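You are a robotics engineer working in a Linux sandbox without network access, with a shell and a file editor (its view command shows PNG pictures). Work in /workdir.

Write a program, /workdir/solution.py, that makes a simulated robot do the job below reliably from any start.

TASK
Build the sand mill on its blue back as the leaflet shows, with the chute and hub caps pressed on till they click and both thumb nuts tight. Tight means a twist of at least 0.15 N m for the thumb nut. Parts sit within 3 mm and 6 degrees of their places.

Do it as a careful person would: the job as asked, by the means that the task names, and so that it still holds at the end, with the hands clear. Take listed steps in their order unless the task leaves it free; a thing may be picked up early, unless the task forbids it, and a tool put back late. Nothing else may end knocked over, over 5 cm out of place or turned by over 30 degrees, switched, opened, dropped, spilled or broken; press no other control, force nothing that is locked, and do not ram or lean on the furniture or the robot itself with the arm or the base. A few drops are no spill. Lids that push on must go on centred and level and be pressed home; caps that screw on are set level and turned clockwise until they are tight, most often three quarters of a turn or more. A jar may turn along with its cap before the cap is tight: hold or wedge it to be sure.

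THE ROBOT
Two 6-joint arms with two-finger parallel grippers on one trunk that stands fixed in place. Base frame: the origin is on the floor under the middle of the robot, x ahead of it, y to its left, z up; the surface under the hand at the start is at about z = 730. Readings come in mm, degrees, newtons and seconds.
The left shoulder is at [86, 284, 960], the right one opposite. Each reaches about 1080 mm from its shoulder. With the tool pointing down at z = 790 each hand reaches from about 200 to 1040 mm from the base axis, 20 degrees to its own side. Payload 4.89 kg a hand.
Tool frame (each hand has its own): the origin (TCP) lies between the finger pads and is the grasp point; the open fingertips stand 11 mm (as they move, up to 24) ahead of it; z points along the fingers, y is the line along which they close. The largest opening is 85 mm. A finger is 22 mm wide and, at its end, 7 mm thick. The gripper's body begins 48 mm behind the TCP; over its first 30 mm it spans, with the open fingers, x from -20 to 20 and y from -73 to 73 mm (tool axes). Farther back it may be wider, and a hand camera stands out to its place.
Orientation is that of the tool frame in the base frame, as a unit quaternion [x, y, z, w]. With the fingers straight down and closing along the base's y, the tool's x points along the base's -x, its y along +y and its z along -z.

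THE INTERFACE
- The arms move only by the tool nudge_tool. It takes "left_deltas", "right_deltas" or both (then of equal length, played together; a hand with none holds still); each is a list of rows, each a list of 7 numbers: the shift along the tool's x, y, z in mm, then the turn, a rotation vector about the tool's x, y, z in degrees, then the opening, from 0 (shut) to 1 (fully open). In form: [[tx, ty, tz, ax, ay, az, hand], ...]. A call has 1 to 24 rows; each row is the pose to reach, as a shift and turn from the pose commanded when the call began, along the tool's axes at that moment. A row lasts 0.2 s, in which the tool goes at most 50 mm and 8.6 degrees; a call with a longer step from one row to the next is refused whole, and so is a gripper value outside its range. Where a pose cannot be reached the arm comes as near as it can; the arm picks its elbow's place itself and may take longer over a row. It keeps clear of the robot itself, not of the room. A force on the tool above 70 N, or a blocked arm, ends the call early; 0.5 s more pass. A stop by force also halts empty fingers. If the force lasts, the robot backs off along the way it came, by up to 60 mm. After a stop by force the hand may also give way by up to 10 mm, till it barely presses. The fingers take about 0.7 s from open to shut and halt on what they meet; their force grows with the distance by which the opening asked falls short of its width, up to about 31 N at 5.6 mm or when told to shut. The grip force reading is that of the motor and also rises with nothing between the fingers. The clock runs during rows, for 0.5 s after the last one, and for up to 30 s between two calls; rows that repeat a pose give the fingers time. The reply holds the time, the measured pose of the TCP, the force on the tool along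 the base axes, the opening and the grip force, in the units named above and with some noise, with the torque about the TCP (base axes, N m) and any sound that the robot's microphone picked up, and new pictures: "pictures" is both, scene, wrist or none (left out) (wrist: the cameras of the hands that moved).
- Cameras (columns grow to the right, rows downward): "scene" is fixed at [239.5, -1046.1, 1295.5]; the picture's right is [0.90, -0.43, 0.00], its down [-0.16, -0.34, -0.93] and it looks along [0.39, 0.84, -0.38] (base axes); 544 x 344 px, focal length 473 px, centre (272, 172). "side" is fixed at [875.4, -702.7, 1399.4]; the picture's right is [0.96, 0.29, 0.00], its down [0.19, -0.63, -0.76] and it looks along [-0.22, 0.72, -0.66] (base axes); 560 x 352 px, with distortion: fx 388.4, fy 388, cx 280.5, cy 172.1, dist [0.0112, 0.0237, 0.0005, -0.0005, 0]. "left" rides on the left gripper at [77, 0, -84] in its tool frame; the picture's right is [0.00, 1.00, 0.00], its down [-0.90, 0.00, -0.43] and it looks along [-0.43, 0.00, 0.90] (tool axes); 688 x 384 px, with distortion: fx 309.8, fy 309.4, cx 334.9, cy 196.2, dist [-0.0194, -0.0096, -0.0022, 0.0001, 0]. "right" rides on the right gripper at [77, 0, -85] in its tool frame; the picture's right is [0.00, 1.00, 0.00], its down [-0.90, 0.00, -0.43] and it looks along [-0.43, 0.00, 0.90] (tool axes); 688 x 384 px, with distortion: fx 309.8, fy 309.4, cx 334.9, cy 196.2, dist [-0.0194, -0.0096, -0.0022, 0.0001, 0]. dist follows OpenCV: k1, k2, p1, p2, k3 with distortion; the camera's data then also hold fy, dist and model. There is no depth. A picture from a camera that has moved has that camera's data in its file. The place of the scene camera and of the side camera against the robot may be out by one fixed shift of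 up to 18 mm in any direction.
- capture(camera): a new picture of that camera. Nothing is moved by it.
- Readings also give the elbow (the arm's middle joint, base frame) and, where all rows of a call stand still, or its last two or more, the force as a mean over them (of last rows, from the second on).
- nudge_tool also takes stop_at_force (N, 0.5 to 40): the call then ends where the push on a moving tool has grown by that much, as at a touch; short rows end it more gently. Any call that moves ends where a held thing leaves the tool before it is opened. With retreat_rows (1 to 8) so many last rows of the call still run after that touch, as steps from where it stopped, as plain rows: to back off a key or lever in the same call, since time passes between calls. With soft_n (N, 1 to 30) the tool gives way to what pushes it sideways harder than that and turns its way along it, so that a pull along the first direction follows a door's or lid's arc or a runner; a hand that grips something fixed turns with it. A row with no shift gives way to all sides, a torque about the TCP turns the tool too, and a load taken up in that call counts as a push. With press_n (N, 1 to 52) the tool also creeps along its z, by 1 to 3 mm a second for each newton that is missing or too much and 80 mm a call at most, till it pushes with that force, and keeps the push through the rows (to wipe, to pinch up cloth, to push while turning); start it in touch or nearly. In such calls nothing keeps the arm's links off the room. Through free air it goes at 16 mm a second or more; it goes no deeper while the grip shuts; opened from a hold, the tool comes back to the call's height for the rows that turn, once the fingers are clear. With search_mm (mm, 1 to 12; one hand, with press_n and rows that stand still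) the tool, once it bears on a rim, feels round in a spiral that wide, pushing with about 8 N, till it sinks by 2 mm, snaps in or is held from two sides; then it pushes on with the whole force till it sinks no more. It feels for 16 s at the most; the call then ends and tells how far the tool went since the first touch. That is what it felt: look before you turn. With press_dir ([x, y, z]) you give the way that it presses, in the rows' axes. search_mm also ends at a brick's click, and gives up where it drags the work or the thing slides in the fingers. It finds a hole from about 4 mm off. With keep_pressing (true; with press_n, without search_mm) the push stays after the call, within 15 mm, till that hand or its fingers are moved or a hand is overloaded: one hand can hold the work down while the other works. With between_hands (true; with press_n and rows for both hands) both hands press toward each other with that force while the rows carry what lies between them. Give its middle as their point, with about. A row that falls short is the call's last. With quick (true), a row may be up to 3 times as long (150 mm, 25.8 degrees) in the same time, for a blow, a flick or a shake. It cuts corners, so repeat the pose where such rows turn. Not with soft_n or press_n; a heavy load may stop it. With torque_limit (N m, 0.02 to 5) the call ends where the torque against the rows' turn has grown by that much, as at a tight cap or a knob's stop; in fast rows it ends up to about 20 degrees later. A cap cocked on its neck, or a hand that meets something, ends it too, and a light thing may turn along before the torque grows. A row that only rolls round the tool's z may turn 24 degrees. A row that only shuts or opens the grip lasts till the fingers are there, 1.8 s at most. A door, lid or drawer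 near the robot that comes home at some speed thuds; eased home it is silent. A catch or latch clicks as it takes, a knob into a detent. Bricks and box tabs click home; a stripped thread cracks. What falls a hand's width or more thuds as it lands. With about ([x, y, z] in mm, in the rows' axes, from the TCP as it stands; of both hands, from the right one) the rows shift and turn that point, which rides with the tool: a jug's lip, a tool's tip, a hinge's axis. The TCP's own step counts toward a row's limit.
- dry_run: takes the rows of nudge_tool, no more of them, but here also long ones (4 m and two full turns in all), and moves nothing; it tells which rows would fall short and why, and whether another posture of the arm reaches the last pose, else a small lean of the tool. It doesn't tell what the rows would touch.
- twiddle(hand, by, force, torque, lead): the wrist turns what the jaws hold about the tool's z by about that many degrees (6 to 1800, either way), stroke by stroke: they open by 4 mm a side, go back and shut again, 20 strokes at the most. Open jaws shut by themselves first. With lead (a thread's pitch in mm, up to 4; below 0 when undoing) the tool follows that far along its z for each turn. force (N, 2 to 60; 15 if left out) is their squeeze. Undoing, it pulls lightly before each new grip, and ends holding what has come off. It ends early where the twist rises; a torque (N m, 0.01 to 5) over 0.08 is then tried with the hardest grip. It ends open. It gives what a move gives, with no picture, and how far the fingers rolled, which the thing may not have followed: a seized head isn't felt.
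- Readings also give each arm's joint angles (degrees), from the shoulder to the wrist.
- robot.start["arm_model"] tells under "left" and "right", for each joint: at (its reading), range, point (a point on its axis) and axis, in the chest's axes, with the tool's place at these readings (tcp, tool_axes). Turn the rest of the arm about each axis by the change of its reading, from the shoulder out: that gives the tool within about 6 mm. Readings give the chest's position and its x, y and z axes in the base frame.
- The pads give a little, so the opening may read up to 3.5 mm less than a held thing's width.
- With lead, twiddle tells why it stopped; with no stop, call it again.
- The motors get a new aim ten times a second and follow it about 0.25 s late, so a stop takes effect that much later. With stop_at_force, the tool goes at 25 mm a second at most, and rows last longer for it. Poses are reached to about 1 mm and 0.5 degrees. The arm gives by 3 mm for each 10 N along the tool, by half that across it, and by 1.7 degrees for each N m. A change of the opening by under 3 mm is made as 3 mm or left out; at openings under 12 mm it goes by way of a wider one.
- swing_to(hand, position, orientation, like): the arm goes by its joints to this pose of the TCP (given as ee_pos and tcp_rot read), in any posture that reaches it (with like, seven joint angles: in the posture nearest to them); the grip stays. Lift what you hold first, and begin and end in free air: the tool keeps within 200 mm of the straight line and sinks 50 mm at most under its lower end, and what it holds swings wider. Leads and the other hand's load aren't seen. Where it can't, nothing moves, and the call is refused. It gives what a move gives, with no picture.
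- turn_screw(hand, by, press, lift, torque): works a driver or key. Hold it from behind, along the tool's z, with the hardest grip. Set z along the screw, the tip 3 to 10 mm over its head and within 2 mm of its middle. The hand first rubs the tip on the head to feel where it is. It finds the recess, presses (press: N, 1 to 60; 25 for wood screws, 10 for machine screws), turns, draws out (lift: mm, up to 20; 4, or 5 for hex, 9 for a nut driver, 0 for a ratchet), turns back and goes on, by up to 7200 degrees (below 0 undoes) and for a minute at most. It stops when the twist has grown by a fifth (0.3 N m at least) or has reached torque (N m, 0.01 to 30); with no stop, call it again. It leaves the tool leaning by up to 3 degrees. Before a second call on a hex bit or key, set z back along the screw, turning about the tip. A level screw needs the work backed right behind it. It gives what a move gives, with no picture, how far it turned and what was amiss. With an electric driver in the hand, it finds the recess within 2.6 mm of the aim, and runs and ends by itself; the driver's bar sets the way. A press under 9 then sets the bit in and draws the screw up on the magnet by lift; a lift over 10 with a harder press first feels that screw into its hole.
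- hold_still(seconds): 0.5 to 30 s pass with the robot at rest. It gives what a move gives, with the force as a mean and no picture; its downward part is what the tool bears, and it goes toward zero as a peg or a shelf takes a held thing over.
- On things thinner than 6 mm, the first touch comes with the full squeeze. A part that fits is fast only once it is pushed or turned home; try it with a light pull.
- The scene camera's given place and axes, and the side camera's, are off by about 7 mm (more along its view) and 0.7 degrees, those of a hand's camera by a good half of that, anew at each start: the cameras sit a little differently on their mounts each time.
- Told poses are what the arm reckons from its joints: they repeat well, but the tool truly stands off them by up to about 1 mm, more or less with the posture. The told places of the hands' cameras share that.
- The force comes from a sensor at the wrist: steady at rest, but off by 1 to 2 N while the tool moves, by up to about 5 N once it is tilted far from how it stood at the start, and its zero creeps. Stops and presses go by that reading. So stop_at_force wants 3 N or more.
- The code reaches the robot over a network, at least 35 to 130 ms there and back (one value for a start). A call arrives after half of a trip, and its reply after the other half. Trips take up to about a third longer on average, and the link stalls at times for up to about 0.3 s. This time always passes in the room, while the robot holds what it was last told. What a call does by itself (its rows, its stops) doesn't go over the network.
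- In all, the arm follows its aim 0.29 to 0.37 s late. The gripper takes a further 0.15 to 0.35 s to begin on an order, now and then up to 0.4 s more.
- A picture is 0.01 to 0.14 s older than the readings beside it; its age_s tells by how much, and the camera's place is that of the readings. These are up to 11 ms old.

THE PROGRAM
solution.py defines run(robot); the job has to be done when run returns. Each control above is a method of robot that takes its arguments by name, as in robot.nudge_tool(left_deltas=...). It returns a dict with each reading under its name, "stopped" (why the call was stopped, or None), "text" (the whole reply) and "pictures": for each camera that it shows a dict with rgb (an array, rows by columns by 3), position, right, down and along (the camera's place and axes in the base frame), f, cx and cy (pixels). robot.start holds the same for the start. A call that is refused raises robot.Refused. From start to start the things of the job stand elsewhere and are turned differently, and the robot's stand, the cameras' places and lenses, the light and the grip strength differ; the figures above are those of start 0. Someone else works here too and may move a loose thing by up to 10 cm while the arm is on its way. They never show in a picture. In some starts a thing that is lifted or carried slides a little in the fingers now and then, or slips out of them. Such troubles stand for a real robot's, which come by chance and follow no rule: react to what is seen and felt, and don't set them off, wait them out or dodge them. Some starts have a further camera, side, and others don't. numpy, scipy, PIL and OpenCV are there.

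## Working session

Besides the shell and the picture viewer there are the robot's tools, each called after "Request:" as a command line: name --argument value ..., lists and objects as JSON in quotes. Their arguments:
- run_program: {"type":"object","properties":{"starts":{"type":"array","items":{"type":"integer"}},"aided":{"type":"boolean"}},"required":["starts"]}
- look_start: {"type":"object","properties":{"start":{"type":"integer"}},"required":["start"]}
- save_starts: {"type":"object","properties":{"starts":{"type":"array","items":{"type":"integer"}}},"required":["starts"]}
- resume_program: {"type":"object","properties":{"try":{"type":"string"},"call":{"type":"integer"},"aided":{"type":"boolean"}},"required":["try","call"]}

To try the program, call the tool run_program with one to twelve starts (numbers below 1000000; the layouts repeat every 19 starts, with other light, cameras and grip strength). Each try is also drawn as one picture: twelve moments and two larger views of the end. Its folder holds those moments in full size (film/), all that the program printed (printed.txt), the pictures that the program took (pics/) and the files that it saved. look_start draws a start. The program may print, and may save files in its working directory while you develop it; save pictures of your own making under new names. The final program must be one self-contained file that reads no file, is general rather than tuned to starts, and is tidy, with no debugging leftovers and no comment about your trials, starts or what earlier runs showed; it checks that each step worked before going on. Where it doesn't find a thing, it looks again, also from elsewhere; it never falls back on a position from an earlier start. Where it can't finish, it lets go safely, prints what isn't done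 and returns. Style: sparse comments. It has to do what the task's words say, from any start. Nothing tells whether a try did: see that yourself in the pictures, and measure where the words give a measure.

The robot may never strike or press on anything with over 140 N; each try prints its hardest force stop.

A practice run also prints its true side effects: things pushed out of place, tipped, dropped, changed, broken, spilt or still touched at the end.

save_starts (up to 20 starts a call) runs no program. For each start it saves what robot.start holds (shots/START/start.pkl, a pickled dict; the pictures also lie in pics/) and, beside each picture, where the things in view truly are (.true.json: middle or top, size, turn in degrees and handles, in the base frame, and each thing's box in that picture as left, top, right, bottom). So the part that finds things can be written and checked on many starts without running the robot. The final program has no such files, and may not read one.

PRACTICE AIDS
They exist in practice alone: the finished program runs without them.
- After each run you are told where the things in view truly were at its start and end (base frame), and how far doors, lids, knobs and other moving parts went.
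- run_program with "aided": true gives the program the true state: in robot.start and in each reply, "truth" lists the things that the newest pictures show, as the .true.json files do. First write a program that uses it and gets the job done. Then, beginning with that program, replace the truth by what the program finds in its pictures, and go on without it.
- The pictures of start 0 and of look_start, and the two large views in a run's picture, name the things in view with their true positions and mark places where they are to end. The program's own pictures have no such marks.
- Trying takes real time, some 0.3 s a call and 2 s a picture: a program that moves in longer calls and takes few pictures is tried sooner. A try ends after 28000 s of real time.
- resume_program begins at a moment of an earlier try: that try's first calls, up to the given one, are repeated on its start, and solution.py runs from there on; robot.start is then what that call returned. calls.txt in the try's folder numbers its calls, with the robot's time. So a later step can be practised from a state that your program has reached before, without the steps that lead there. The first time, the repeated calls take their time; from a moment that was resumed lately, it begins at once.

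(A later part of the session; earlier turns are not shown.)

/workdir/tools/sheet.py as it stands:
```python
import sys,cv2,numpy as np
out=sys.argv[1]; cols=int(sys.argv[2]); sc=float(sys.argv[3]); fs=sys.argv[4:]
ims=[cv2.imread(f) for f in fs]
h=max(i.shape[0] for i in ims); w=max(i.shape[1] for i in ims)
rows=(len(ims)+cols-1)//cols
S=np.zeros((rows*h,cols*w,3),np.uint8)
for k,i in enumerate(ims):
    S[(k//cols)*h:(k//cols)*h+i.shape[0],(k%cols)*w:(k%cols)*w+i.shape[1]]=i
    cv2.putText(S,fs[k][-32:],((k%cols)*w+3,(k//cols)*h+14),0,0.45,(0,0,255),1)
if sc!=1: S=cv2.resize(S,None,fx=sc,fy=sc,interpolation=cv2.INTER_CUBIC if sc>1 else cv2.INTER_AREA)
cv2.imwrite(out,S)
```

View /workdir/v/a.png

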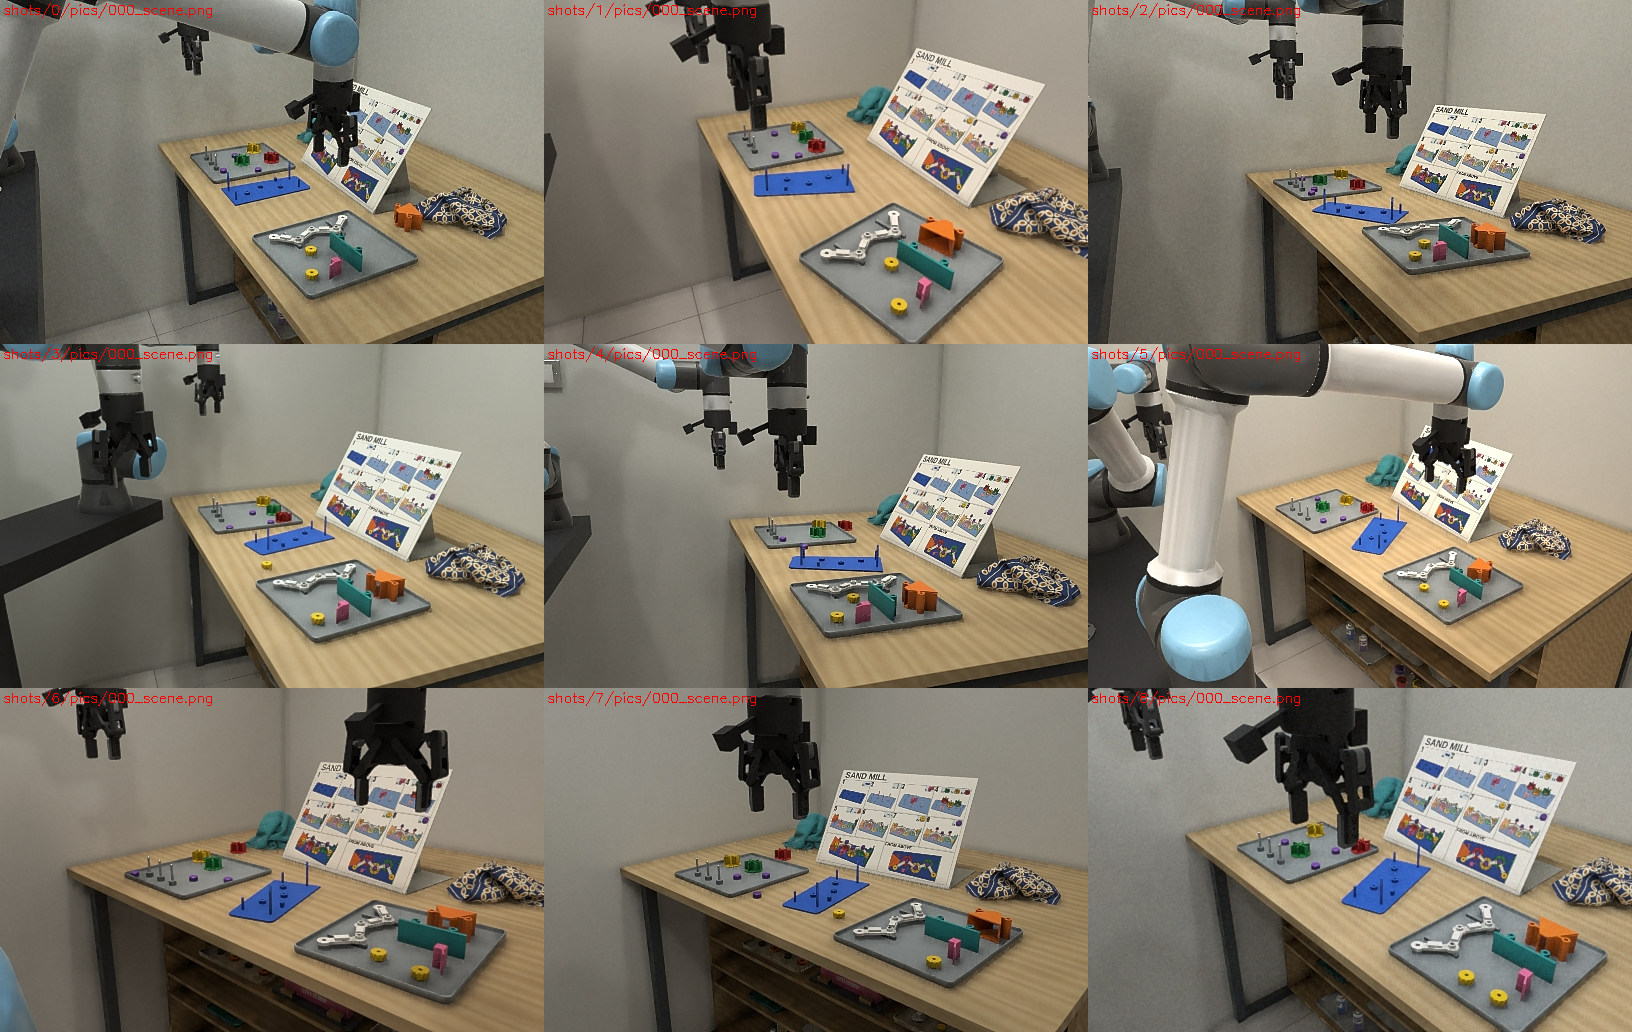

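```bash
cd /workdir; python3 - <<'E'
import json,glob
from collections import defaultdict
for s in range(19):
    T={}
    for f in sorted(glob.glob(f'shots/{s}/pics/*.true.json')):
        for t in json.load(open(f))['things']:
            T[(t['name'],tuple(t['centre']))]=t
    print('S',s,'; '.join(f"{k[0].replace(' paddle wheel','').replace('sand ','').replace('steel ','').replace('mill ','').replace('thumb ','').replace('hub ','')} {int(t['centre'][0])},{int(t['centre'][1])},{int(t['foot_top_z'][0])}"+(f" y{int(t['yaw'])}" if not any(a in k[0] for a in('cap','wheel','axle')) else '')+(f" TILT{t['tilt']}" if t['tilt'] and 'bar' not in k[0] else '') for k,t in sorted(T.items())))
E
python3 tools/sheet.py v/a.png 3 1 $(for s in 9 10 11 12 13 14 15 16 17 18; do echo shots/$s/pics/000_side.png; done)
```

```text
S 0 cross bar 748,-209,741 y-88; green 770,302,734; cap 689,257,734; cap 770,368,734; cap 789,214,734; foot 764,-327,734 y-88; red 866,279,734; chute 702,-367,734 y-88; hopper 980,-258,730 y-105; back 760,83,730 y-91; axle 677,289,734; axle 677,339,734; axle 677,389,734; nut 657,-358,734 y-88; nut 699,-279,734 y-121; yellow 850,390,734
S 1 cross bar 761,-145,741 y-73; green 841,365,734; cap 717,291,734; cap 766,439,734; cap 775,262,734; foot 807,-255,734 y-73; red 843,291,734; chute 757,-310,734 y-73; hopper 883,-204,734 y113; back 732,129,730 y73; axle 673,341,734; axle 673,391,734; axle 673,441,734; nut 711,-313,734 y-73; nut 756,-224,734 y9; yellow 846,441,734
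S 2 cross bar 810,-195,741 y-95; green 758,366,734; cap 683,236,734; cap 706,277,734; cap 720,436,734; foot 810,-314,734 y-95; red 847,258,734; chute 744,-345,734 y-95; hopper 880,-324,734 y-95; back 741,20,730 y40; axle 666,395,734; axle 669,345,734; axle 673,295,734; nut 700,-330,734 y-95; nut 755,-279,734 y-128; yellow 860,425,734
S 3 cross bar 762,333,741 y-39; green 456,752,734; cap 397,714,734; cap 402,554,734; cap 492,651,734; foot 861,267,734 y-39; red 517,691,734; chute 850,194,734 y-39; hopper 902,334,734 y-22; back 592,550,730 y148; axle 270,682,734; axle 305,646,734; axle 341,611,734; nut 615,359,730 y114; nut 813,166,734 y-39; yellow 382,829,734
S 4 cross bar 799,-153,741 y-89; green 861,339,734; hopper tray 800,-225,730 y-89; cap 739,309,734; cap 783,220,730; cap 881,508,730; foot 812,-271,734 y-89; red 985,422,730; chute 748,-309,734 y-89; hopper 882,-274,734 y-89; back 823,50,730 y69; axle 723,341,734; axle 723,391,734; nut 703,-299,734 y-89; nut 767,-218,734 y89; yellow 896,441,734
S 5 cross bar 764,-205,741 y-94; green 756,330,734; cap 699,242,734; cap 760,212,734; cap 789,412,734; foot 766,-324,734 y-94; red 874,221,734; chute 700,-357,734 y-94; hopper 834,-314,734 y12; back 787,55,730 y120; axle 668,291,734; axle 668,341,734; axle 668,391,734; nut 656,-343,734 y-94; nut 671,-262,734 y-173; yellow 859,326,734
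S 6 cross bar 751,-143,741 y-85; green 830,384,734; cap 649,472,734; cap 727,332,734; cap 774,258,734; foot 771,-260,734 y-85; red 1003,478,730; chute 711,-302,734 y-85; hopper 842,-259,734 y-85; back 769,95,730 y109; axle 673,341,734; axle 673,391,734; axle 673,441,734; nut 665,-295,734 y-85; nut 674,-220,734 y81; yellow 854,466,734
S 7 cross bar 864,-103,741 y-92; green 908,416,734; cap 782,249,730; cap 830,390,734; cap 888,339,734; foot 871,-222,734 y-92; red 1057,454,730; chute 806,-257,734 y-92; hopper 949,-258,734 y82; back 907,136,730 y101; axle 773,391,734; axle 773,441,734; axle 773,491,734; nut 761,-244,734 y-92; nut 820,19,730 y10; yellow 900,506,734
S 8 cross bar 868,-92,741 y-90; green 840,405,734; cap 822,313,734; cap 843,486,734; cap 912,352,734; foot 878,-210,734 y-90; red 970,321,734; chute 815,-248,734 y-90; hopper 949,-214,734 y-90; back 900,147,730 y111; axle 773,391,734; axle 773,441,734; axle 773,491,734; nut 770,-236,734 y-90; nut 770,-176,734 y-90; yellow 946,491,734
S 9 cross bar 735,-157,741 y-87; green 768,369,734; cap 659,482,734; cap 682,194,730; cap 777,208,730; foot 752,-275,734 y-87; red 859,287,734; chute 690,-315,734 y-87; hopper 830,-280,734 y-43; back 749,53,730 y66; axle 673,341,734; axle 673,391,734; axle 673,441,734; nut 645,-306,734 y-87; nut 704,-232,734 y82; yellow 863,373,734
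S 10 cross bar 769,-245,741 y-89; green 751,273,734; cap 690,153,734; cap 749,160,734; cap 849,265,734; foot 781,-364,734 y-89; red 825,176,734; chute 718,-402,734 y-89; hopper 854,-334,734 y-99; back 825,-21,730 y-16; axle 673,241,734; axle 673,291,734; axle 673,341,734; nut 673,-391,734 y-89; nut 689,-323,734 y-33; yellow 846,341,734
S 11 cross bar 768,-242,741 y-90; green 724,260,734; cap 710,150,734; cap 751,153,734; cap 890,254,734; foot 778,-360,734 y-90; red 826,231,734; chute 715,-397,734 y-90; hopper 948,-342,730 y-84; back 744,-26,730 y-133; axle 673,241,734; axle 673,291,734; axle 673,341,734; nut 670,-386,734 y-90; nut 670,-326,734 y-90; yellow 773,366,734
S 12 cross bar 878,-137,742 y86; green 848,368,734; cap 778,201,730; cap 838,464,734; cap 874,252,734; foot 871,-257,734 y-88; red 943,291,734; chute 808,-296,734 y-88; hopper 941,-258,734 y-88; back 919,71,730 y69; axle 773,341,734; axle 773,391,734; axle 773,441,734; nut 763,-287,734 y-88; nut 817,-219,734 y-22; yellow 928,427,734
S 13 cross bar 868,-241,741 y-90; green 864,262,734; cap 796,186,734; cap 809,374,734; cap 894,145,734; foot 878,-360,734 y-90; red 959,198,734; chute 815,-397,734 y-90; hopper 924,-481,730 y-169; back 950,-38,730 y-7; axle 789,243,734; axle 793,293,734; axle 796,343,734; nut 770,-386,734 y-90; nut 770,-326,734 y-90; yellow 955,289,734
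S 14 cross bar 820,-242,741 y-92; green 929,317,734; cap 755,374,734; cap 794,198,734; cap 843,145,734; foot 826,-361,734 y-92; red 919,184,734; chute 761,-396,734 y-92; hopper 908,-399,734 y23; back 806,-37,730 y109; axle 749,236,734; axle 750,286,734; axle 750,336,734; nut 717,-383,734 y-92; nut 719,-323,734 y-92; yellow 855,347,734
S 15 cross bar 787,-258,741 y-101; green 761,247,734; cap 672,155,734; cap 708,317,734; cap 753,186,734; foot 773,-376,734 y-101; red 973,252,730; chute 703,-400,734 y-101; hopper 842,-394,734 y-101; back 819,-17,730 y-139; axle 673,241,734; axle 673,291,734; axle 673,341,734; nut 662,-380,734 y-101; nut 719,-311,734 y20; yellow 846,341,734
S 16 cross bar 817,-146,741 y-81; green 891,360,734; cap 741,185,730; cap 754,391,734; cap 897,215,730; foot 845,-261,734 y-81; red 1038,486,730; chute 787,-308,734 y-81; hopper 930,-270,734 y-55; back 833,56,730 y-111; axle 723,341,734; axle 723,391,734; axle 723,441,734; nut 742,-304,734 y-81; nut 775,-223,734 y27; yellow 896,441,734
S 17 cross bar 864,-103,741 y-88; green 857,467,734; cap 813,389,734; cap 821,311,734; cap 823,241,730; foot 878,-221,734 y-88; red 943,341,734; chute 815,-260,734 y-88; hopper 955,-197,734 y6; back 862,86,730 y84; axle 773,391,734; axle 773,441,734; axle 773,491,734; nut 770,-251,734 y-88; nut 813,-176,734 y39; yellow 972,503,734
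S 18 cross bar 818,-192,741 y-90; green 816,316,734; cap 725,430,734; cap 748,261,734; cap 766,212,734; foot 828,-310,734 y-90; red 941,244,734; chute 765,-347,734 y-90; hopper 899,-314,734 y-90; back 799,45,730 y-58; axle 730,392,734; axle 732,342,734; axle 734,292,734; nut 720,-336,734 y-90; nut 720,-276,734 y-90; yellow 895,385,734
```

View /workdir/v/a.png

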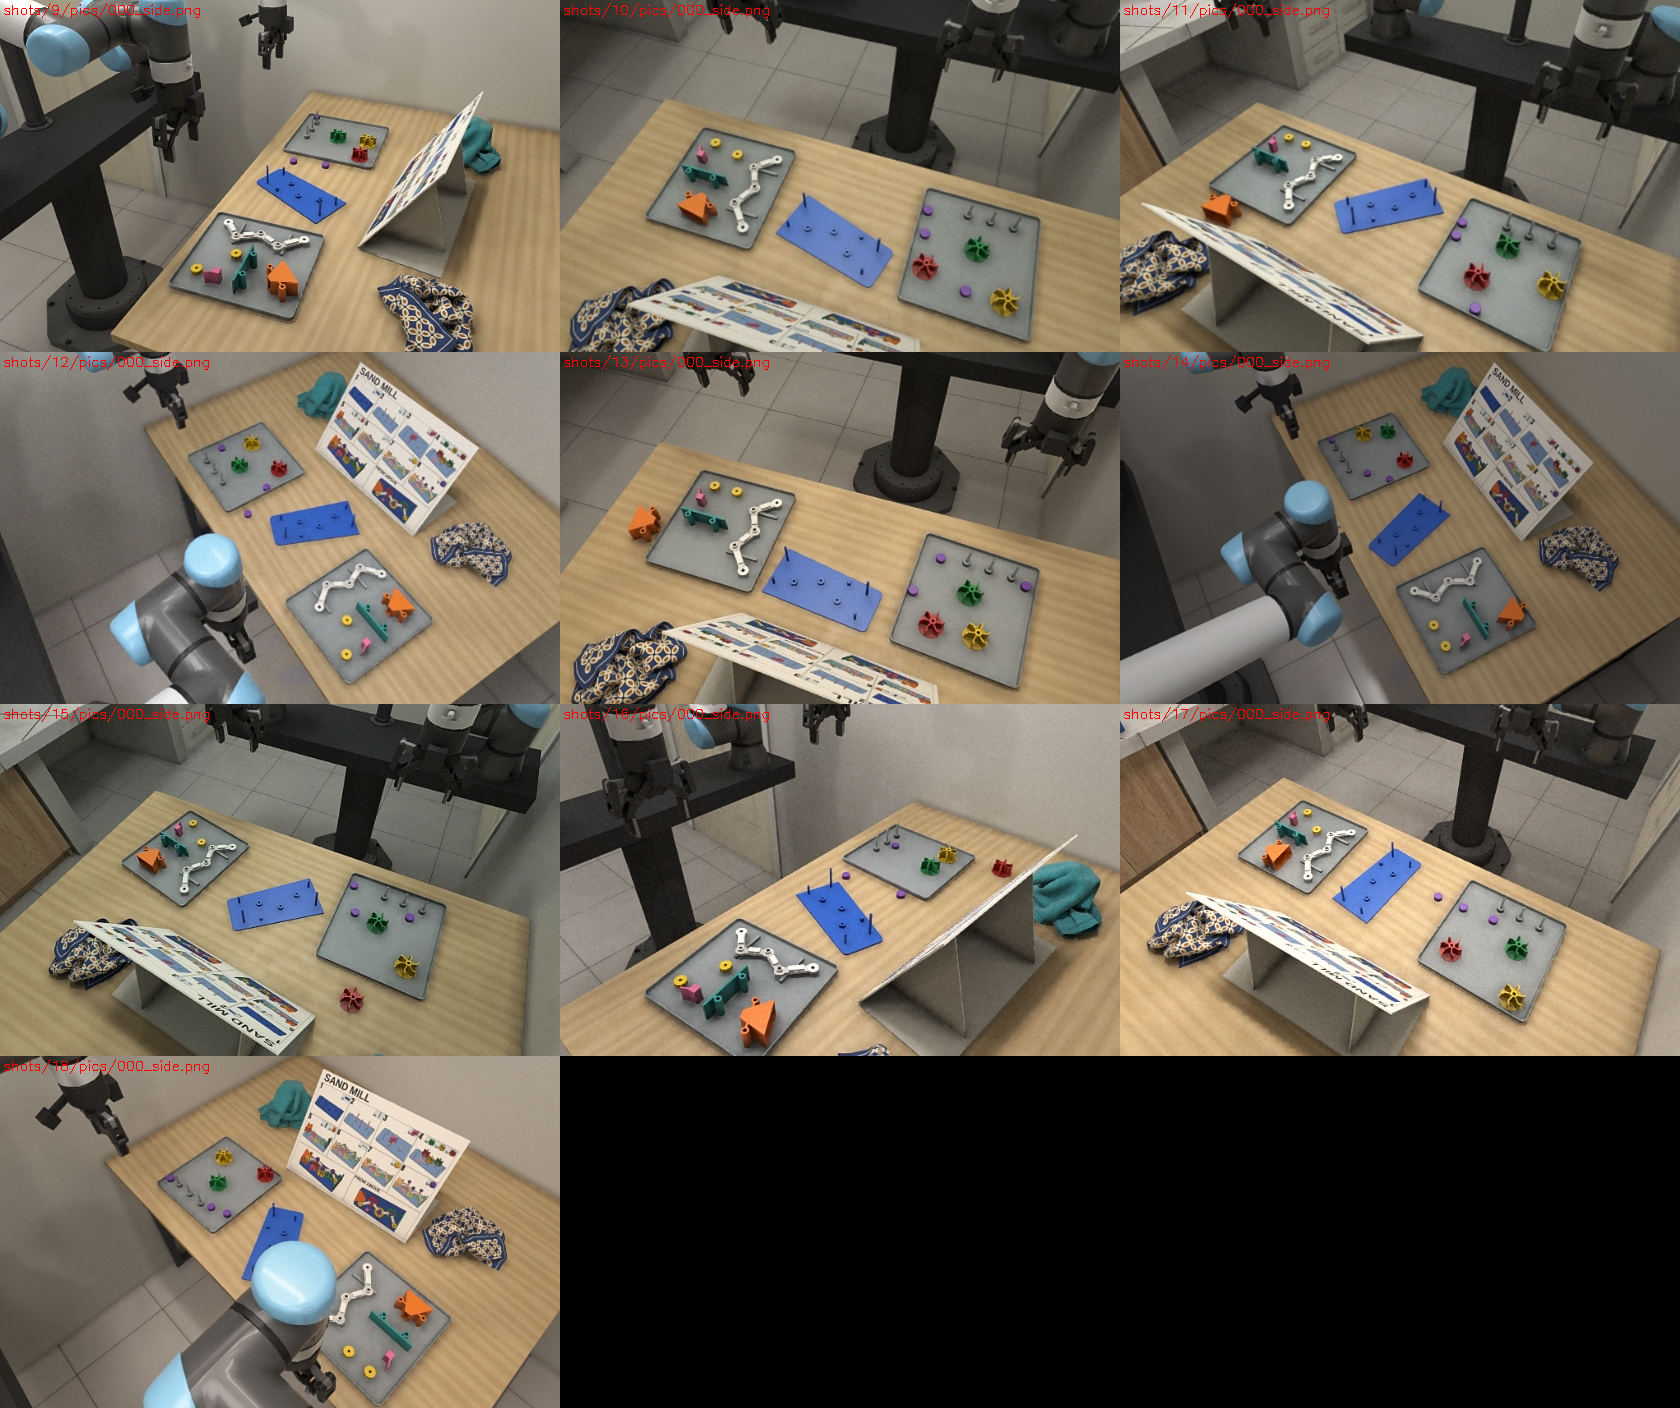

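```bash
cd /workdir; cat > tools/base.py <<'E'
import numpy as np, pickle
from scipy.spatial.transform import Rotation as Rot
CAM_P=np.array([77.,0,-84.5]); CAM_A=np.array([-0.43,0,0.903]); CAM_A/=np.linalg.norm(CAM_A)
def Rz(d): return Rot.from_euler('z',d,degrees=True).as_matrix()
def Ry(d): return Rot.from_euler('y',d,degrees=True).as_matrix()
def Rx(d): return Rot.from_euler('x',d,degrees=True).as_matrix()
DOWN=np.diag([-1.,1,-1])
class B:
    def __init__(s,robot):
        s.r=robot; s.last=robot.start; s.grip={h:min(1,robot.start[h+'_gripper_width']/85) for h in('left','right')}
    def pose(s,h):
        return np.array(s.last[h+'_ee_pos'],float),Rot.from_quat(s.last[h+'_tcp_rot']).as_matrix()
    def nudge(s,h,rows,**k):
        s.last=s.r.nudge_tool(**{h+'_deltas':[[float(x) for x in r] for r in rows]},**k); return s.last
    def go(s,h,p,R=None,grip=None,step=45,astep=8,hold=1,**k):
        while True:
            p0,R0=s.pose(h)
            if R is None: R=R0
            if grip is not None: s.grip[h]=grip
            d=R0.T@(np.array(p,float)-p0); w=Rot.from_matrix(R0.T@R).as_rotvec(degrees=True)
            n=max(1,int(np.ceil(max(np.linalg.norm(d)/step,np.linalg.norm(w)/astep))))
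            m=min(n,24-hold)
            rows=[[*(d*i/n),*(w*i/n),s.grip[h]] for i in range(1,m+1)]
            rows+=[rows[-1]]*hold
            kk=dict(k)
            if m<n: kk.pop('pictures',None)
            r=s.nudge(h,rows,**kk)
            if r['stopped']: print('stopped',r['stopped'])
            if m==n or r['stopped']: return r
    def view(s,h,target,dist,yaw,pitch):
        # pitch: angle of the optical axis from straight down, toward heading yaw
        R=Rz(yaw)@Ry(-(pitch-25.47))@DOWN
        p=np.array(target,float)-R@CAM_A*dist-R@CAM_P
        return p,R
E
cat > tools/explore1.py <<'E'
def run(robot):
    b=B(robot)
    print(robot.start['truth'])
    h='right'
    b.go('left',[500,500,1050])
    b.go(h,[650,-100,1000])
    for tgt,d in (([1000,60,860],330),([1000,60,860],280)):
        p,R=b.view(h,tgt,d,0,55)
        r=b.go(h,p,R,pictures='wrist'); print(r['text']); print(r['truth'])
E
cat tools/base.py tools/explore1.py > solution.py
```

```text
(no output)
```

Request:
run_program --starts '[0]' --aided true

```text
start 0: the program ran to its end; ended at 7 s after 4 calls; force stops 0; side effects: none; picture: runs/003_start0/film.png
truly, at the start (base frame, mm): sand mill back middle [760.0, 83.0, 762.0], turned -91.0 degrees; cross bar middle [748.0, -209.0, 748.0], turned -88.0 degrees; steel axle middle [677.0, 389.0, 760.0], turned -90.0 degrees; red paddle wheel middle [866.0, 279.0, 749.0], turned 28.0 degrees; steel axle middle [677.0, 339.0, 760.0], turned -90.0 degrees; yellow paddle wheel middle [850.0, 390.0, 749.0], turned -73.0 degrees; steel axle middle [677.0, 289.0, 760.0], turned -90.0 degrees; green paddle wheel middle [770.0, 302.0, 749.0], turned -159.0 degrees; sand hopper middle [980.0, -258.0, 750.0],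 turned -105.0 degrees; mill foot middle [764.0, -327.0, 754.0], turned -88.0 degrees; hub cap middle [770.0, 368.0, 740.0], turned 41.0 degrees; hub cap middle [789.0, 214.0, 740.0], turned 76.0 degrees; hub cap middle [689.0, 257.0, 740.0], turned -56.0 degrees; sand chute middle [702.0, -367.0, 751.0], turned -88.0 degrees; thumb nut middle [699.0, -279.0, 741.0], turned -121.0 degrees; thumb nut middle [657.0, -358.0, 741.0], turned -88.0 degrees
truly, at the end (base frame, mm): sand mill back middle [760.0, 83.0, 762.0], turned -91.0 degrees; cross bar middle [748.0, -209.0, 748.0], turned -88.0 degrees; steel axle middle [677.0, 389.0, 760.0], turned -90.0 degrees; red paddle wheel middle [866.0, 279.0, 749.0], turned 28.0 degrees; steel axle middle [677.0, 339.0, 760.0], turned -90.0 degrees; yellow paddle wheel middle [850.0, 390.0, 749.0], turned -73.0 degrees; steel axle middle [677.0, 289.0, 760.0], turned -90.0 degrees; green paddle wheel middle [770.0, 302.0, 749.0], turned -159.0 degrees; sand hopper middle [980.0, -258.0, 750.0], turned -105.0 degrees; mill foot middle [764.0, -327.0, 754.0], turned -88.0 degrees; hub cap middle [770.0, 368.0, 740.0], turned 41.0 degrees; hub cap middle [789.0, 214.0, 740.0], turned 76.0 degrees; hub cap middle [689.0, 257.0, 740.0], turned -56.0 degrees; sand chute middle [702.0, -367.0, 751.0], turned -88.0 degrees; thumb nut middle [699.0, -279.0, 741.0], turned -121.0 degrees; thumb nut middle [657.0, -358.0, 741.0], turned -88.0 degrees
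, 57.6, 0.0, 38.1, 123.0, 101.9, 22.4]
right_elbow: [381.2, -261.0, 1188.0]
right joints allow a turn about the tool's z of: [150.0, -190.0]
chest position: [-0.0, -0.0, 960.1]
chest axes: [[1.0, 0.0, 0.0], [0.0, 1.0, 0.0], [0.0, 0.0, 1.0]]
[{'name': 'sand mill back', 'centre': [760.0, 83.0, 762.0], 'size': [120.0, 240.0, 64.0], 'yaw': -91.0, 'tilt': 0, 'foot_top_z': [730.0, 794.0]}, {'name': 'cross bar', 'centre': [748.0, -209.0, 748.0], 'size': [67.0, 218.0, 12.0], 'yaw': -88.0, 'tilt': 2, 'foot_top_z': [741.0, 755.0]}, {'name': 'steel axle', 'centre': [677.0, 389.0, 760.0], 'size': [6.0, 6.0, 52.0], 'yaw': -90.0, 'tilt': 0, 'foot_top_z': [734.0, 786.0]}, {'name': 'red paddle wheel', 'centre': [866.0, 279.0, 749.0], 'size': [52.0, 52.0, 30.0], 'yaw': 28.0, 'tilt': 0, 'foot_top_z': [734.0, 764.0]}, {'name': 'steel axle', 'centre': [677.0, 339.0, 760.0], 'size': [6.0, 6.0, 52.0], 'yaw': -90.0, 'tilt': 0, 'foot_top_z': [734.0, 786.0]}, {'name': 'yellow paddle wheel', 'centre': [850.0, 390.0, 749.0], 'size': [52.0, 52.0, 30.0], 'yaw': -73.0, 'tilt': 0, 'foot_top_z': [734.0, 764.0]}, {'name': 'steel axle', 'centre': [677.0, 289.0, 760.0], 'size': [6.0, 6.0, 52.0], 'yaw': -90.0, 'tilt': 0, 'foot_top_z': [734.0, 786.0]}, {'name': 'green paddle wheel', 'centre': [770.0, 302.0, 749.0], 'size': [52.0, 52.0, 30.0], 'yaw': -159.0, 'tilt': 0, 'foot_top_z': [734.0, 764.0]}, {'name': 'sand hopper', 'centre': [980.0, -258.0, 750.0], 'size': [76.0, 50.0, 41.0], 'yaw': -105.0, 'tilt': 0, 'foot_top_z': [730.0, 771.0]}, {'name': 'mill foot', 'centre': [764.0, -327.0, 754.0], 'size': [112.0, 21.0, 41.0], 'yaw': -88.0, 'tilt': 0, 'foot_top_z': [734.0, 775.0]}, {'name': 'hub cap', 'centre': [770.0, 368.0, 740.0], 'size': [22.0, 22.0, 12.0], 'yaw': 41.0, 'tilt': 0, 'foot_top_z': [734.0, 746.0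]}, {'name': 'hub cap', 'centre': [789.0, 214.0, 740.0], 'size': [22.0, 22.0, 12.0], 'yaw': 76.0, 'tilt': 0, 'foot_top_z': [734.0, 746.0]}, {'name': 'hub cap', 'centre': [689.0, 257.0, 740.0], 'size': [22.0, 22.0, 12.0], 'yaw': -56.0, 'tilt': 0, 'foot_top_z': [734.0, 746.0]}, {'name': 'sand chute', 'centre': [702.0, -367.0, 751.0], 'size': [22.0, 33.0, 34.0], 'yaw': -88.0, 'tilt': 0, 'foot_top_z': [734.0, 768.0]}, {'name': 'thumb nut', 'centre': [699.0, -279.0, 741.0], 'size': [26.0, 25.0, 15.0], 'yaw': -121.0, 'tilt': 0, 'foot_top_z': [734.0, 749.0]}, {'name': 'thumb nut', 'centre': [657.0, -358.0, 741.0], 'size': [26.0, 25.0, 15.0], 'yaw': -88.0, 'tilt': 0, 'foot_top_z': [734.0, 749.0]}]
```

```bash
cd /workdir; ls -R runs/003_start0; cat runs/003_start0/calls.txt | cut -c1-300; grep -v "^\[{" runs/003_start0/printed.txt | cut -c1-200; python3 tools/sheet.py v/a.png 1 2 runs/003_start0/pics/*right.png
```

```text
runs/003_start0:
calls.txt
film
film.png
pics
printed.txt
solution.py

runs/003_start0/film:
00_0s.png
01_0s.png
02_0s.png
03_6s.png
04_6s.png
05_6s.png
06_6s.png
07_6s.png
08_6s.png
09_7s.png
10_7s.png
11_7s.png

runs/003_start0/pics:
000_left.json
000_left.png
000_right.json
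000_right.png
000_scene.json
000_scene.png
000_side.json
000_side.png
003_right.json
003_right.png
005_right.json
005_right.png
1 1.9 s nudge_tool
2 3.8 s nudge_tool
3 6.0 s nudge_tool
4 7.3 s nudge_tool
time: 6.0
left_ee_pos: [500.0, 499.9, 1050.0]
left_tcp_rot: [0.001, 1.0, 0.0, 0.0]
left_contact_force: [-0.1, 0.0, -0.3]
left_torque: [0.01, -0.01, -0.03]
left_gripper_width: 85.2
left_grip_force: 0.0
left_joint angles: [-27.8, -7.5, 0.0, 110.7, 103.2, 90.0, -27.9]
left_elbow: [14.0, 388.0, 1381.0]
right_ee_pos: [837.7, 60.3, 1014.0]
right_tcp_rot: [0.0, 0.968, -0.001, 0.253]
right_contact_force: [0.0, -2.3, 0.2]
right_torque: [0.29, 0.01, 0.17]
right_gripper_width: 85.2
right_grip_force: 0.1
right_joint angles: [26.6, 50.2, 0.0, 47.3, 124.2, 102.8, 23.5]
right_elbow: [349.0, -267.1, 1232.0]
right joints allow a turn about the tool's z of: [150.0, -190.0]
chest position: [-0.0, -0.0, 960.1]
chest axes: [[1.0, 0.0001, 0.0], [-0.0001, 1.0, 0.0001], [0.0, -0.0001, 1.0]]
time: 7.3
left_ee_pos: [500.1, 499.8, 1050.0]
left_tcp_rot: [0.001, 1.0, 0.0, 0.0]
left_contact_force: [-0.1, 0.0, 0.0]
left_torque: [0.03, -0.01, -0.01]
left_gripper_width: 85.2
left_grip_force: 0.0
left_joint angles: [-27.8, -7.5, 0.0, 110.7, 103.2, 90.0, -27.9]
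left_elbow: [14.0, 388.0, 1381.0]
right_ee_pos: [879.9, 60.1, 985.0]
right_tcp_rot: [0.0, 0.967, 0.003, 0.255]
right_contact_force: [0.3, -2.2, -0.6]
right_torque: [0.29, -0.01, 0.18]
right_gripper_width: 85.2
right_grip_force: 0.1
right_joint angles: [25.3, 57.6, 0.0, 38.1, 123.0, 101.9, 22.4]
right_elbow: [381.2, -261.0, 1188.0]
right joints allow a turn about the tool's z of: [150.0, -190.0]
chest position: [-0.0, -0.0, 960.1]
chest axes: [[1.0, 0.0, 0.0], [0.0, 1.0, 0.0], [0.0, 0.0, 1.0]]
```

View /workdir/v/a.png

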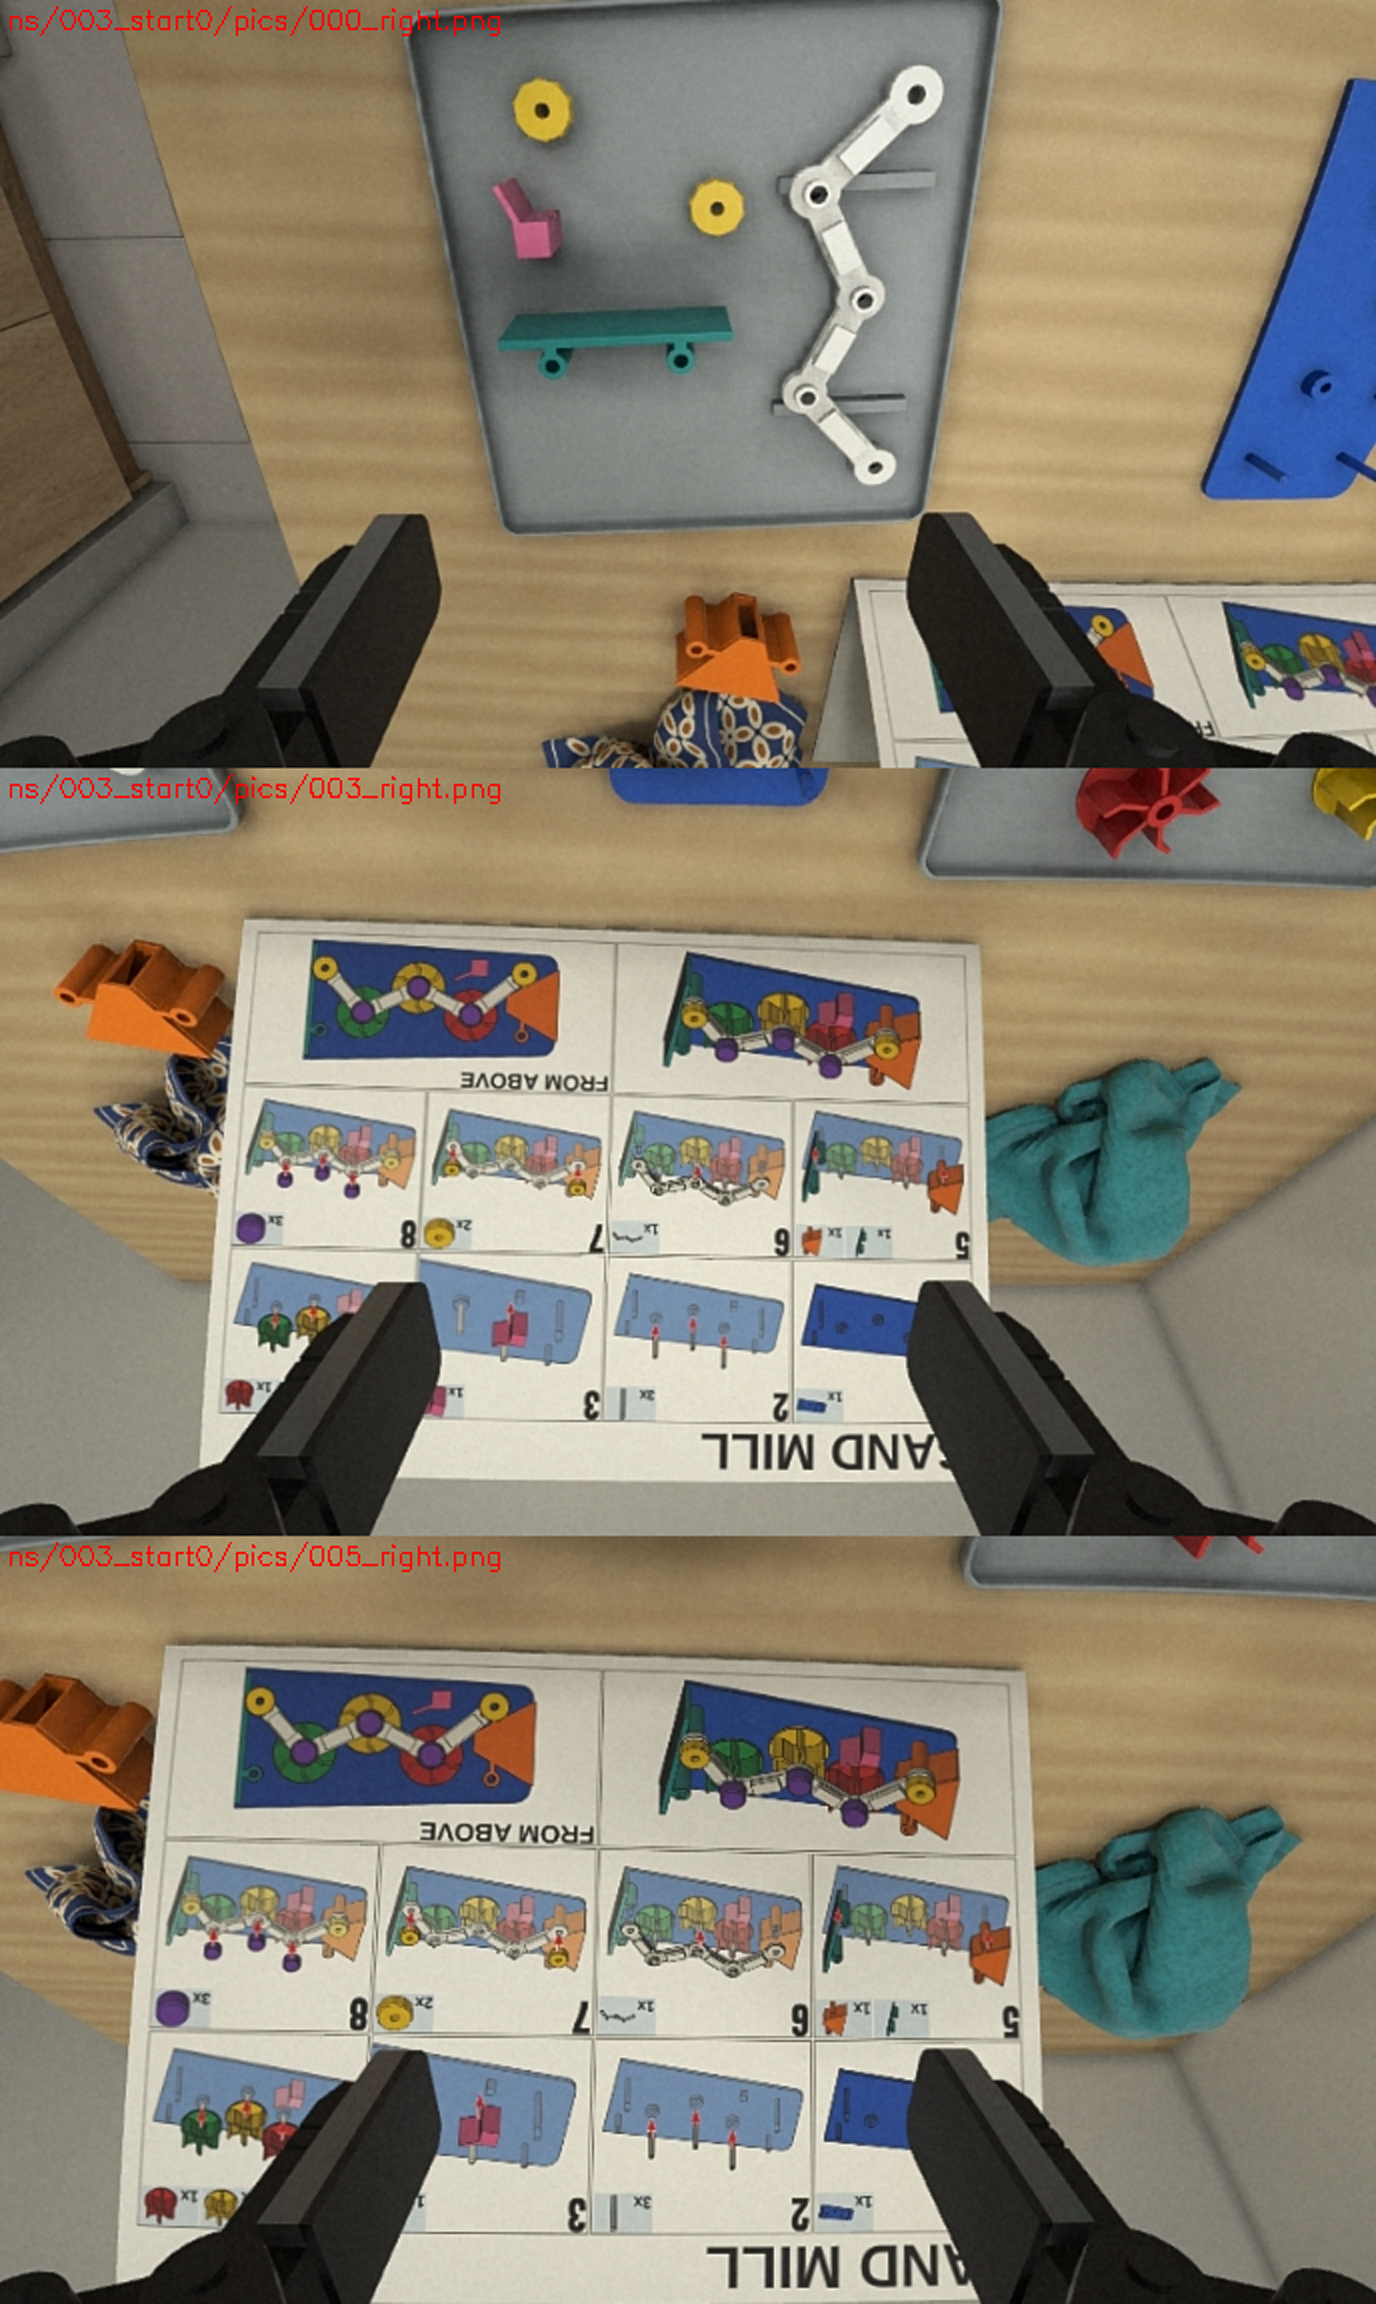

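```bash
cd /workdir; cat > tools/cam.py <<'E'
import numpy as np, json, cv2
class Cam:
    def __init__(s,f):
        j=json.load(open(f.replace('.png','.json'))); s.j=j
        s.img=cv2.imread(f.replace('.json','.png'))
        s.p=np.array(j['position']); R=np.array([j['right'],j['down'],j['along']])
        u,_,v=np.linalg.svd(R); s.R=u@v
        s.K=np.array([[j['f'],0,j['cx']],[0,j.get('fy',j['f']),j['cy']],[0,0,1]]); s.d=np.array(j.get('dist',[0]*5),float)
    def ray(s,uv):
        n=cv2.undistortPoints(np.array(uv,float).reshape(-1,1,2),s.K,s.d).reshape(-1,2)
        r=np.c_[n,np.ones(len(n))]@s.R
        return r/np.linalg.norm(r,axis=1)[:,None]
    def onz(s,uv,z):
        r=s.ray(uv); return s.p+r*((z-s.p[2])/r[:,2])[:,None]
    def proj(s,P):
        P=(np.array(P,float).reshape(-1,3)-s.p)@s.R.T
        return cv2.projectPoints(P,np.zeros(3),np.zeros(3),s.K,s.d)[0].reshape(-1,2)
    def plane(s,o,ex,ey,w,h,res):
        g=np.mgrid[0:int(h/res),0:int(w/res)].astype(float)*res
        P=np.array(o,float)+g[1][...,None]*np.array(ex)+g[0][...,None]*np.array(ey)
        uv=s.proj(P).reshape(g.shape[1],g.shape[2],2).astype(np.float32)
        return cv2.remap(s.img,uv[...,0],uv[...,1],cv2.INTER_CUBIC)
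def tri(cs,uvs):
    A=np.zeros((3,3));b=np.zeros(3)
    for c,uv in zip(cs,uvs):
        r=c.ray([uv])[0]; M=np.eye(3)-np.outer(r,r); A+=M;b+=M@c.p
    return np.linalg.solve(A,b)
E
python3 - <<'E'
import sys; sys.path.insert(0,'tools')
from cam import *
a=Cam('runs/003_start0/pics/003_right.png'); b=Cam('runs/003_start0/pics/005_right.png')
print(a.onz([[122.5,75.5],[488.5,87]],730), b.onz([[83,55],[512,67]],730))
s=Cam('shots/0/pics/000_side.png'); sc=Cam('shots/0/pics/000_scene.png')
print(tri([a,sc],[(99,355),(431,108)]))
print(tri([a,b],[(305,161),(299,152)]))
print(tri([a,b],[(303,326),(296,349)]))
E
```

```text
[[ 941.07730542 -189.32723578  730.        ]
 [ 956.08017802  245.00080643  730.        ]] [[ 940.03755127 -191.44968169  730.        ]
 [ 955.87004158  246.44463728  730.        ]]
[1078.80601266 -183.04100017 1005.4146144 ]
[958.18402619  31.42744915 847.40578151]
[1063.45786615   27.65981194  978.4893206 ]
```

```bash
cd /workdir; cat > tools/explore1.py <<'E'
def run(robot):
    b=B(robot)
    h='right'
    b.go('left',[450,600,1050])
    b.go(h,[650,-100,1000])
    def lp(u,v): return [941+0.034*u+v*0.45,-190+u,730+v*0.89]
    for u,v in ((110,60),(320,60),(320,150),(110,150),(110,235),(320,235)):
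        p,R=b.view(h,lp(u,v),175,0,60)
        r=b.go(h,p,R,pictures='wrist')
    b.go(h,[750,0,1000],DOWN)
    def views(t,L):
        for d,yaw,pitch in L:
            p,R=b.view(h,t,d,yaw,pitch)
            r=b.go(h,p,R,pictures='wrist')
    views([760,83,734],[(260,90,0),(260,90,25)])
    views([830,83,734],[(200,90,25),(200,0,25)])
    views([690,83,734],[(200,0,25),(200,90,25)])
    views([760,83,734],[(260,90,55)])
    b.go(h,[750,0,900],DOWN)
    views([748,-209,745],[(210,90,0),(210,90,25),(210,90,55),(210,0,25)])
    views([764,-327,745],[(180,0,0),(180,0,25),(180,60,45),(180,-80,45)])
    views([690,-350,745],[(170,-80,45),(170,-80,0),(170,0,0),(170,0,55),(170,80,45)])
    b.go(h,[800,-300,900],DOWN)
    views([980,-258,750],[(180,-15,0),(180,-15,25),(180,-15,55),(180,50,35),(180,-80,35)])
    b.go(h,[650,-400,1000],DOWN)
    h='left'
    views([677,339,750],[(180,0,0),(180,0,25),(180,0,55),(180,-80,45)])
    views([800,330,750],[(180,0,0),(180,0,25),(180,0,55)])
E
cat tools/base.py tools/explore1.py > solution.py
```

```text
(no output)
```

Request:
run_program --starts '[0]'

```text
start 0: the program ran to its end; ended at 102 s after 44 calls; force stops 0; side effects: none; picture: runs/004_start0/film.png
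truly, at the start (base frame, mm): sand mill back middle [760.0, 83.0, 762.0], turned -91.0 degrees; cross bar middle [748.0, -209.0, 748.0], turned -88.0 degrees; steel axle middle [677.0, 389.0, 760.0], turned -90.0 degrees; red paddle wheel middle [866.0, 279.0, 749.0], turned 28.0 degrees; steel axle middle [677.0, 339.0, 760.0], turned -90.0 degrees; yellow paddle wheel middle [850.0, 390.0, 749.0], turned -73.0 degrees; steel axle middle [677.0, 289.0, 760.0], turned -90.0 degrees; green paddle wheel middle [770.0, 302.0, 749.0], turned -159.0 degrees; sand hopper middle [980.0, -258.0, 750.0], turned -105.0 degrees; mill foot middle [764.0, -327.0, 754.0], turned -88.0 degrees; hub cap middle [770.0, 368.0, 740.0], turned 41.0 degrees; hub cap middle [789.0, 214.0, 740.0], turned 76.0 degrees; hub cap middle [689.0, 257.0, 740.0], turned -56.0 degrees; sand chute middle [702.0, -367.0, 751.0], turned -88.0 degrees; thumb nut middle [699.0, -279.0, 741.0], turned -121.0 degrees; thumb nut middle [657.0, -358.0, 741.0], turned -88.0 degrees
truly, at the end (base frame, mm): sand mill back middle [760.0, 83.0, 762.0], turned -91.0 degrees; cross bar middle [748.0, -209.0, 748.0], turned -88.0 degrees; steel axle middle [677.0, 389.0, 760.0], turned -90.0 degrees; red paddle wheel middle [866.0, 279.0, 749.0], turned 28.0 degrees; steel axle middle [677.0, 339.0, 760.0], turned -90.0 degrees; yellow paddle wheel middle [850.0, 390.0, 749.0], turned -73.0 degrees; steel axle middle [677.0, 289.0, 760.0], turned -90.0 degrees; green paddle wheel middle [770.0, 302.0, 749.0], turned -159.0 degrees; sand hopper middle [980.0, -258.0, 750.0], turned -105.0 degrees; mill foot middle [852.0, -314.0, 754.0], turned -84.0 degrees; hub cap middle [770.0, 368.0, 740.0], turned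 41.0 degrees; hub cap middle [789.0, 214.0, 740.0], turned 76.0 degrees; hub cap middle [689.0, 257.0, 740.0], turned -56.0 degrees; sand chute middle [702.0, -367.0, 751.0], turned -88.0 degrees; thumb nut middle [699.0, -279.0, 741.0], turned -121.0 degrees; thumb nut middle [657.0, -358.0, 741.0], turned -88.0 degrees
stopped stopped in row 7 (left hand): the arm was blocked; the commanded pose is now the measured one
```

```bash
cd /workdir; ls runs/004_start0/pics/*png | tr '\n' ' '; cat runs/004_start0/calls.txt | tr '\n' ';'; python3 - <<'E'
import cv2,glob,numpy as np
fs=sorted(glob.glob('runs/004_start0/pics/*right.png'))[1:7]
ims=[cv2.resize(cv2.rotate(cv2.imread(f),cv2.ROTATE_180)[40:,100:600],None,fx=1.7,fy=1.7,interpolation=cv2.INTER_CUBIC) for f in fs]
cv2.imwrite('v/a.png',np.vstack([np.hstack([ims[5],ims[4]]),np.hstack([ims[2],ims[3]]),np.hstack([ims[1],ims[0]])]))
E
```

```text
runs/004_start0/pics/000_left.png runs/004_start0/pics/000_right.png runs/004_start0/pics/000_scene.png runs/004_start0/pics/000_side.png runs/004_start0/pics/003_right.png runs/004_start0/pics/005_right.png runs/004_start0/pics/006_right.png runs/004_start0/pics/007_right.png runs/004_start0/pics/009_right.png runs/004_start0/pics/010_right.png runs/004_start0/pics/012_right.png runs/004_start0/pics/014_right.png runs/004_start0/pics/015_right.png runs/004_start0/pics/016_right.png runs/004_start0/pics/018_right.png runs/004_start0/pics/019_right.png runs/004_start0/pics/021_right.png runs/004_start0/pics/024_right.png runs/004_start0/pics/025_right.png runs/004_start0/pics/027_right.png runs/004_start0/pics/028_right.png runs/004_start0/pics/030_right.png runs/004_start0/pics/031_right.png runs/004_start0/pics/032_right.png runs/004_start0/pics/034_right.png runs/004_start0/pics/035_right.png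 runs/004_start0/pics/037_right.png runs/004_start0/pics/038_right.png runs/004_start0/pics/040_right.png runs/004_start0/pics/041_right.png runs/004_start0/pics/044_right.png runs/004_start0/pics/045_right.png runs/004_start0/pics/047_right.png runs/004_start0/pics/048_right.png runs/004_start0/pics/049_right.png runs/004_start0/pics/052_left.png runs/004_start0/pics/054_left.png runs/004_start0/pics/055_left.png runs/004_start0/pics/056_left.png runs/004_start0/pics/058_left.png runs/004_start0/pics/059_left.png runs/004_start0/pics/061_left.png 1 1.8 s nudge_tool;2 3.8 s nudge_tool;3 6.3 s nudge_tool;4 8.2 s nudge_tool;5 9.1 s nudge_tool;6 11.3 s nudge_tool;7 12.6 s nudge_tool;8 13.9 s nudge_tool;9 16.1 s nudge_tool;10 18.2 s nudge_tool;11 20.3 s nudge_tool;12 21.9 s nudge_tool;13 25.2 s nudge_tool;14 26.9 s nudge_tool;15 30.3 s nudge_tool;16 32.0 s nudge_tool;17 35.3 s nudge_tool;18 38.6 s nudge_tool;19 40.4 s nudge_tool;20 42.1 s nudge_tool;21 45.4 s nudge_tool;22 47.2 s nudge_tool;23 48.9 s nudge_tool;24 51.4 s nudge_tool;25 56.0 s nudge_tool;26 57.3 s nudge_tool;27 59.4 s nudge_tool;28 62.5 s nudge_tool;29 64.9 s nudge_tool;30 68.0 s nudge_tool;31 71.1 s nudge_tool;32 72.8 s nudge_tool;33 73.7 s nudge_tool;34 75.7 s nudge_tool;35 78.5 s nudge_tool;36 82.3 s nudge_tool;37 85.5 s nudge_tool;38 88.1 s nudge_tool;39 89.8 s nudge_tool;40 91.6 s nudge_tool;41 94.7 s nudge_tool;42 98.0 s nudge_tool;43 99.8 s nudge_tool;44 101.5 s nudge_tool;
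```

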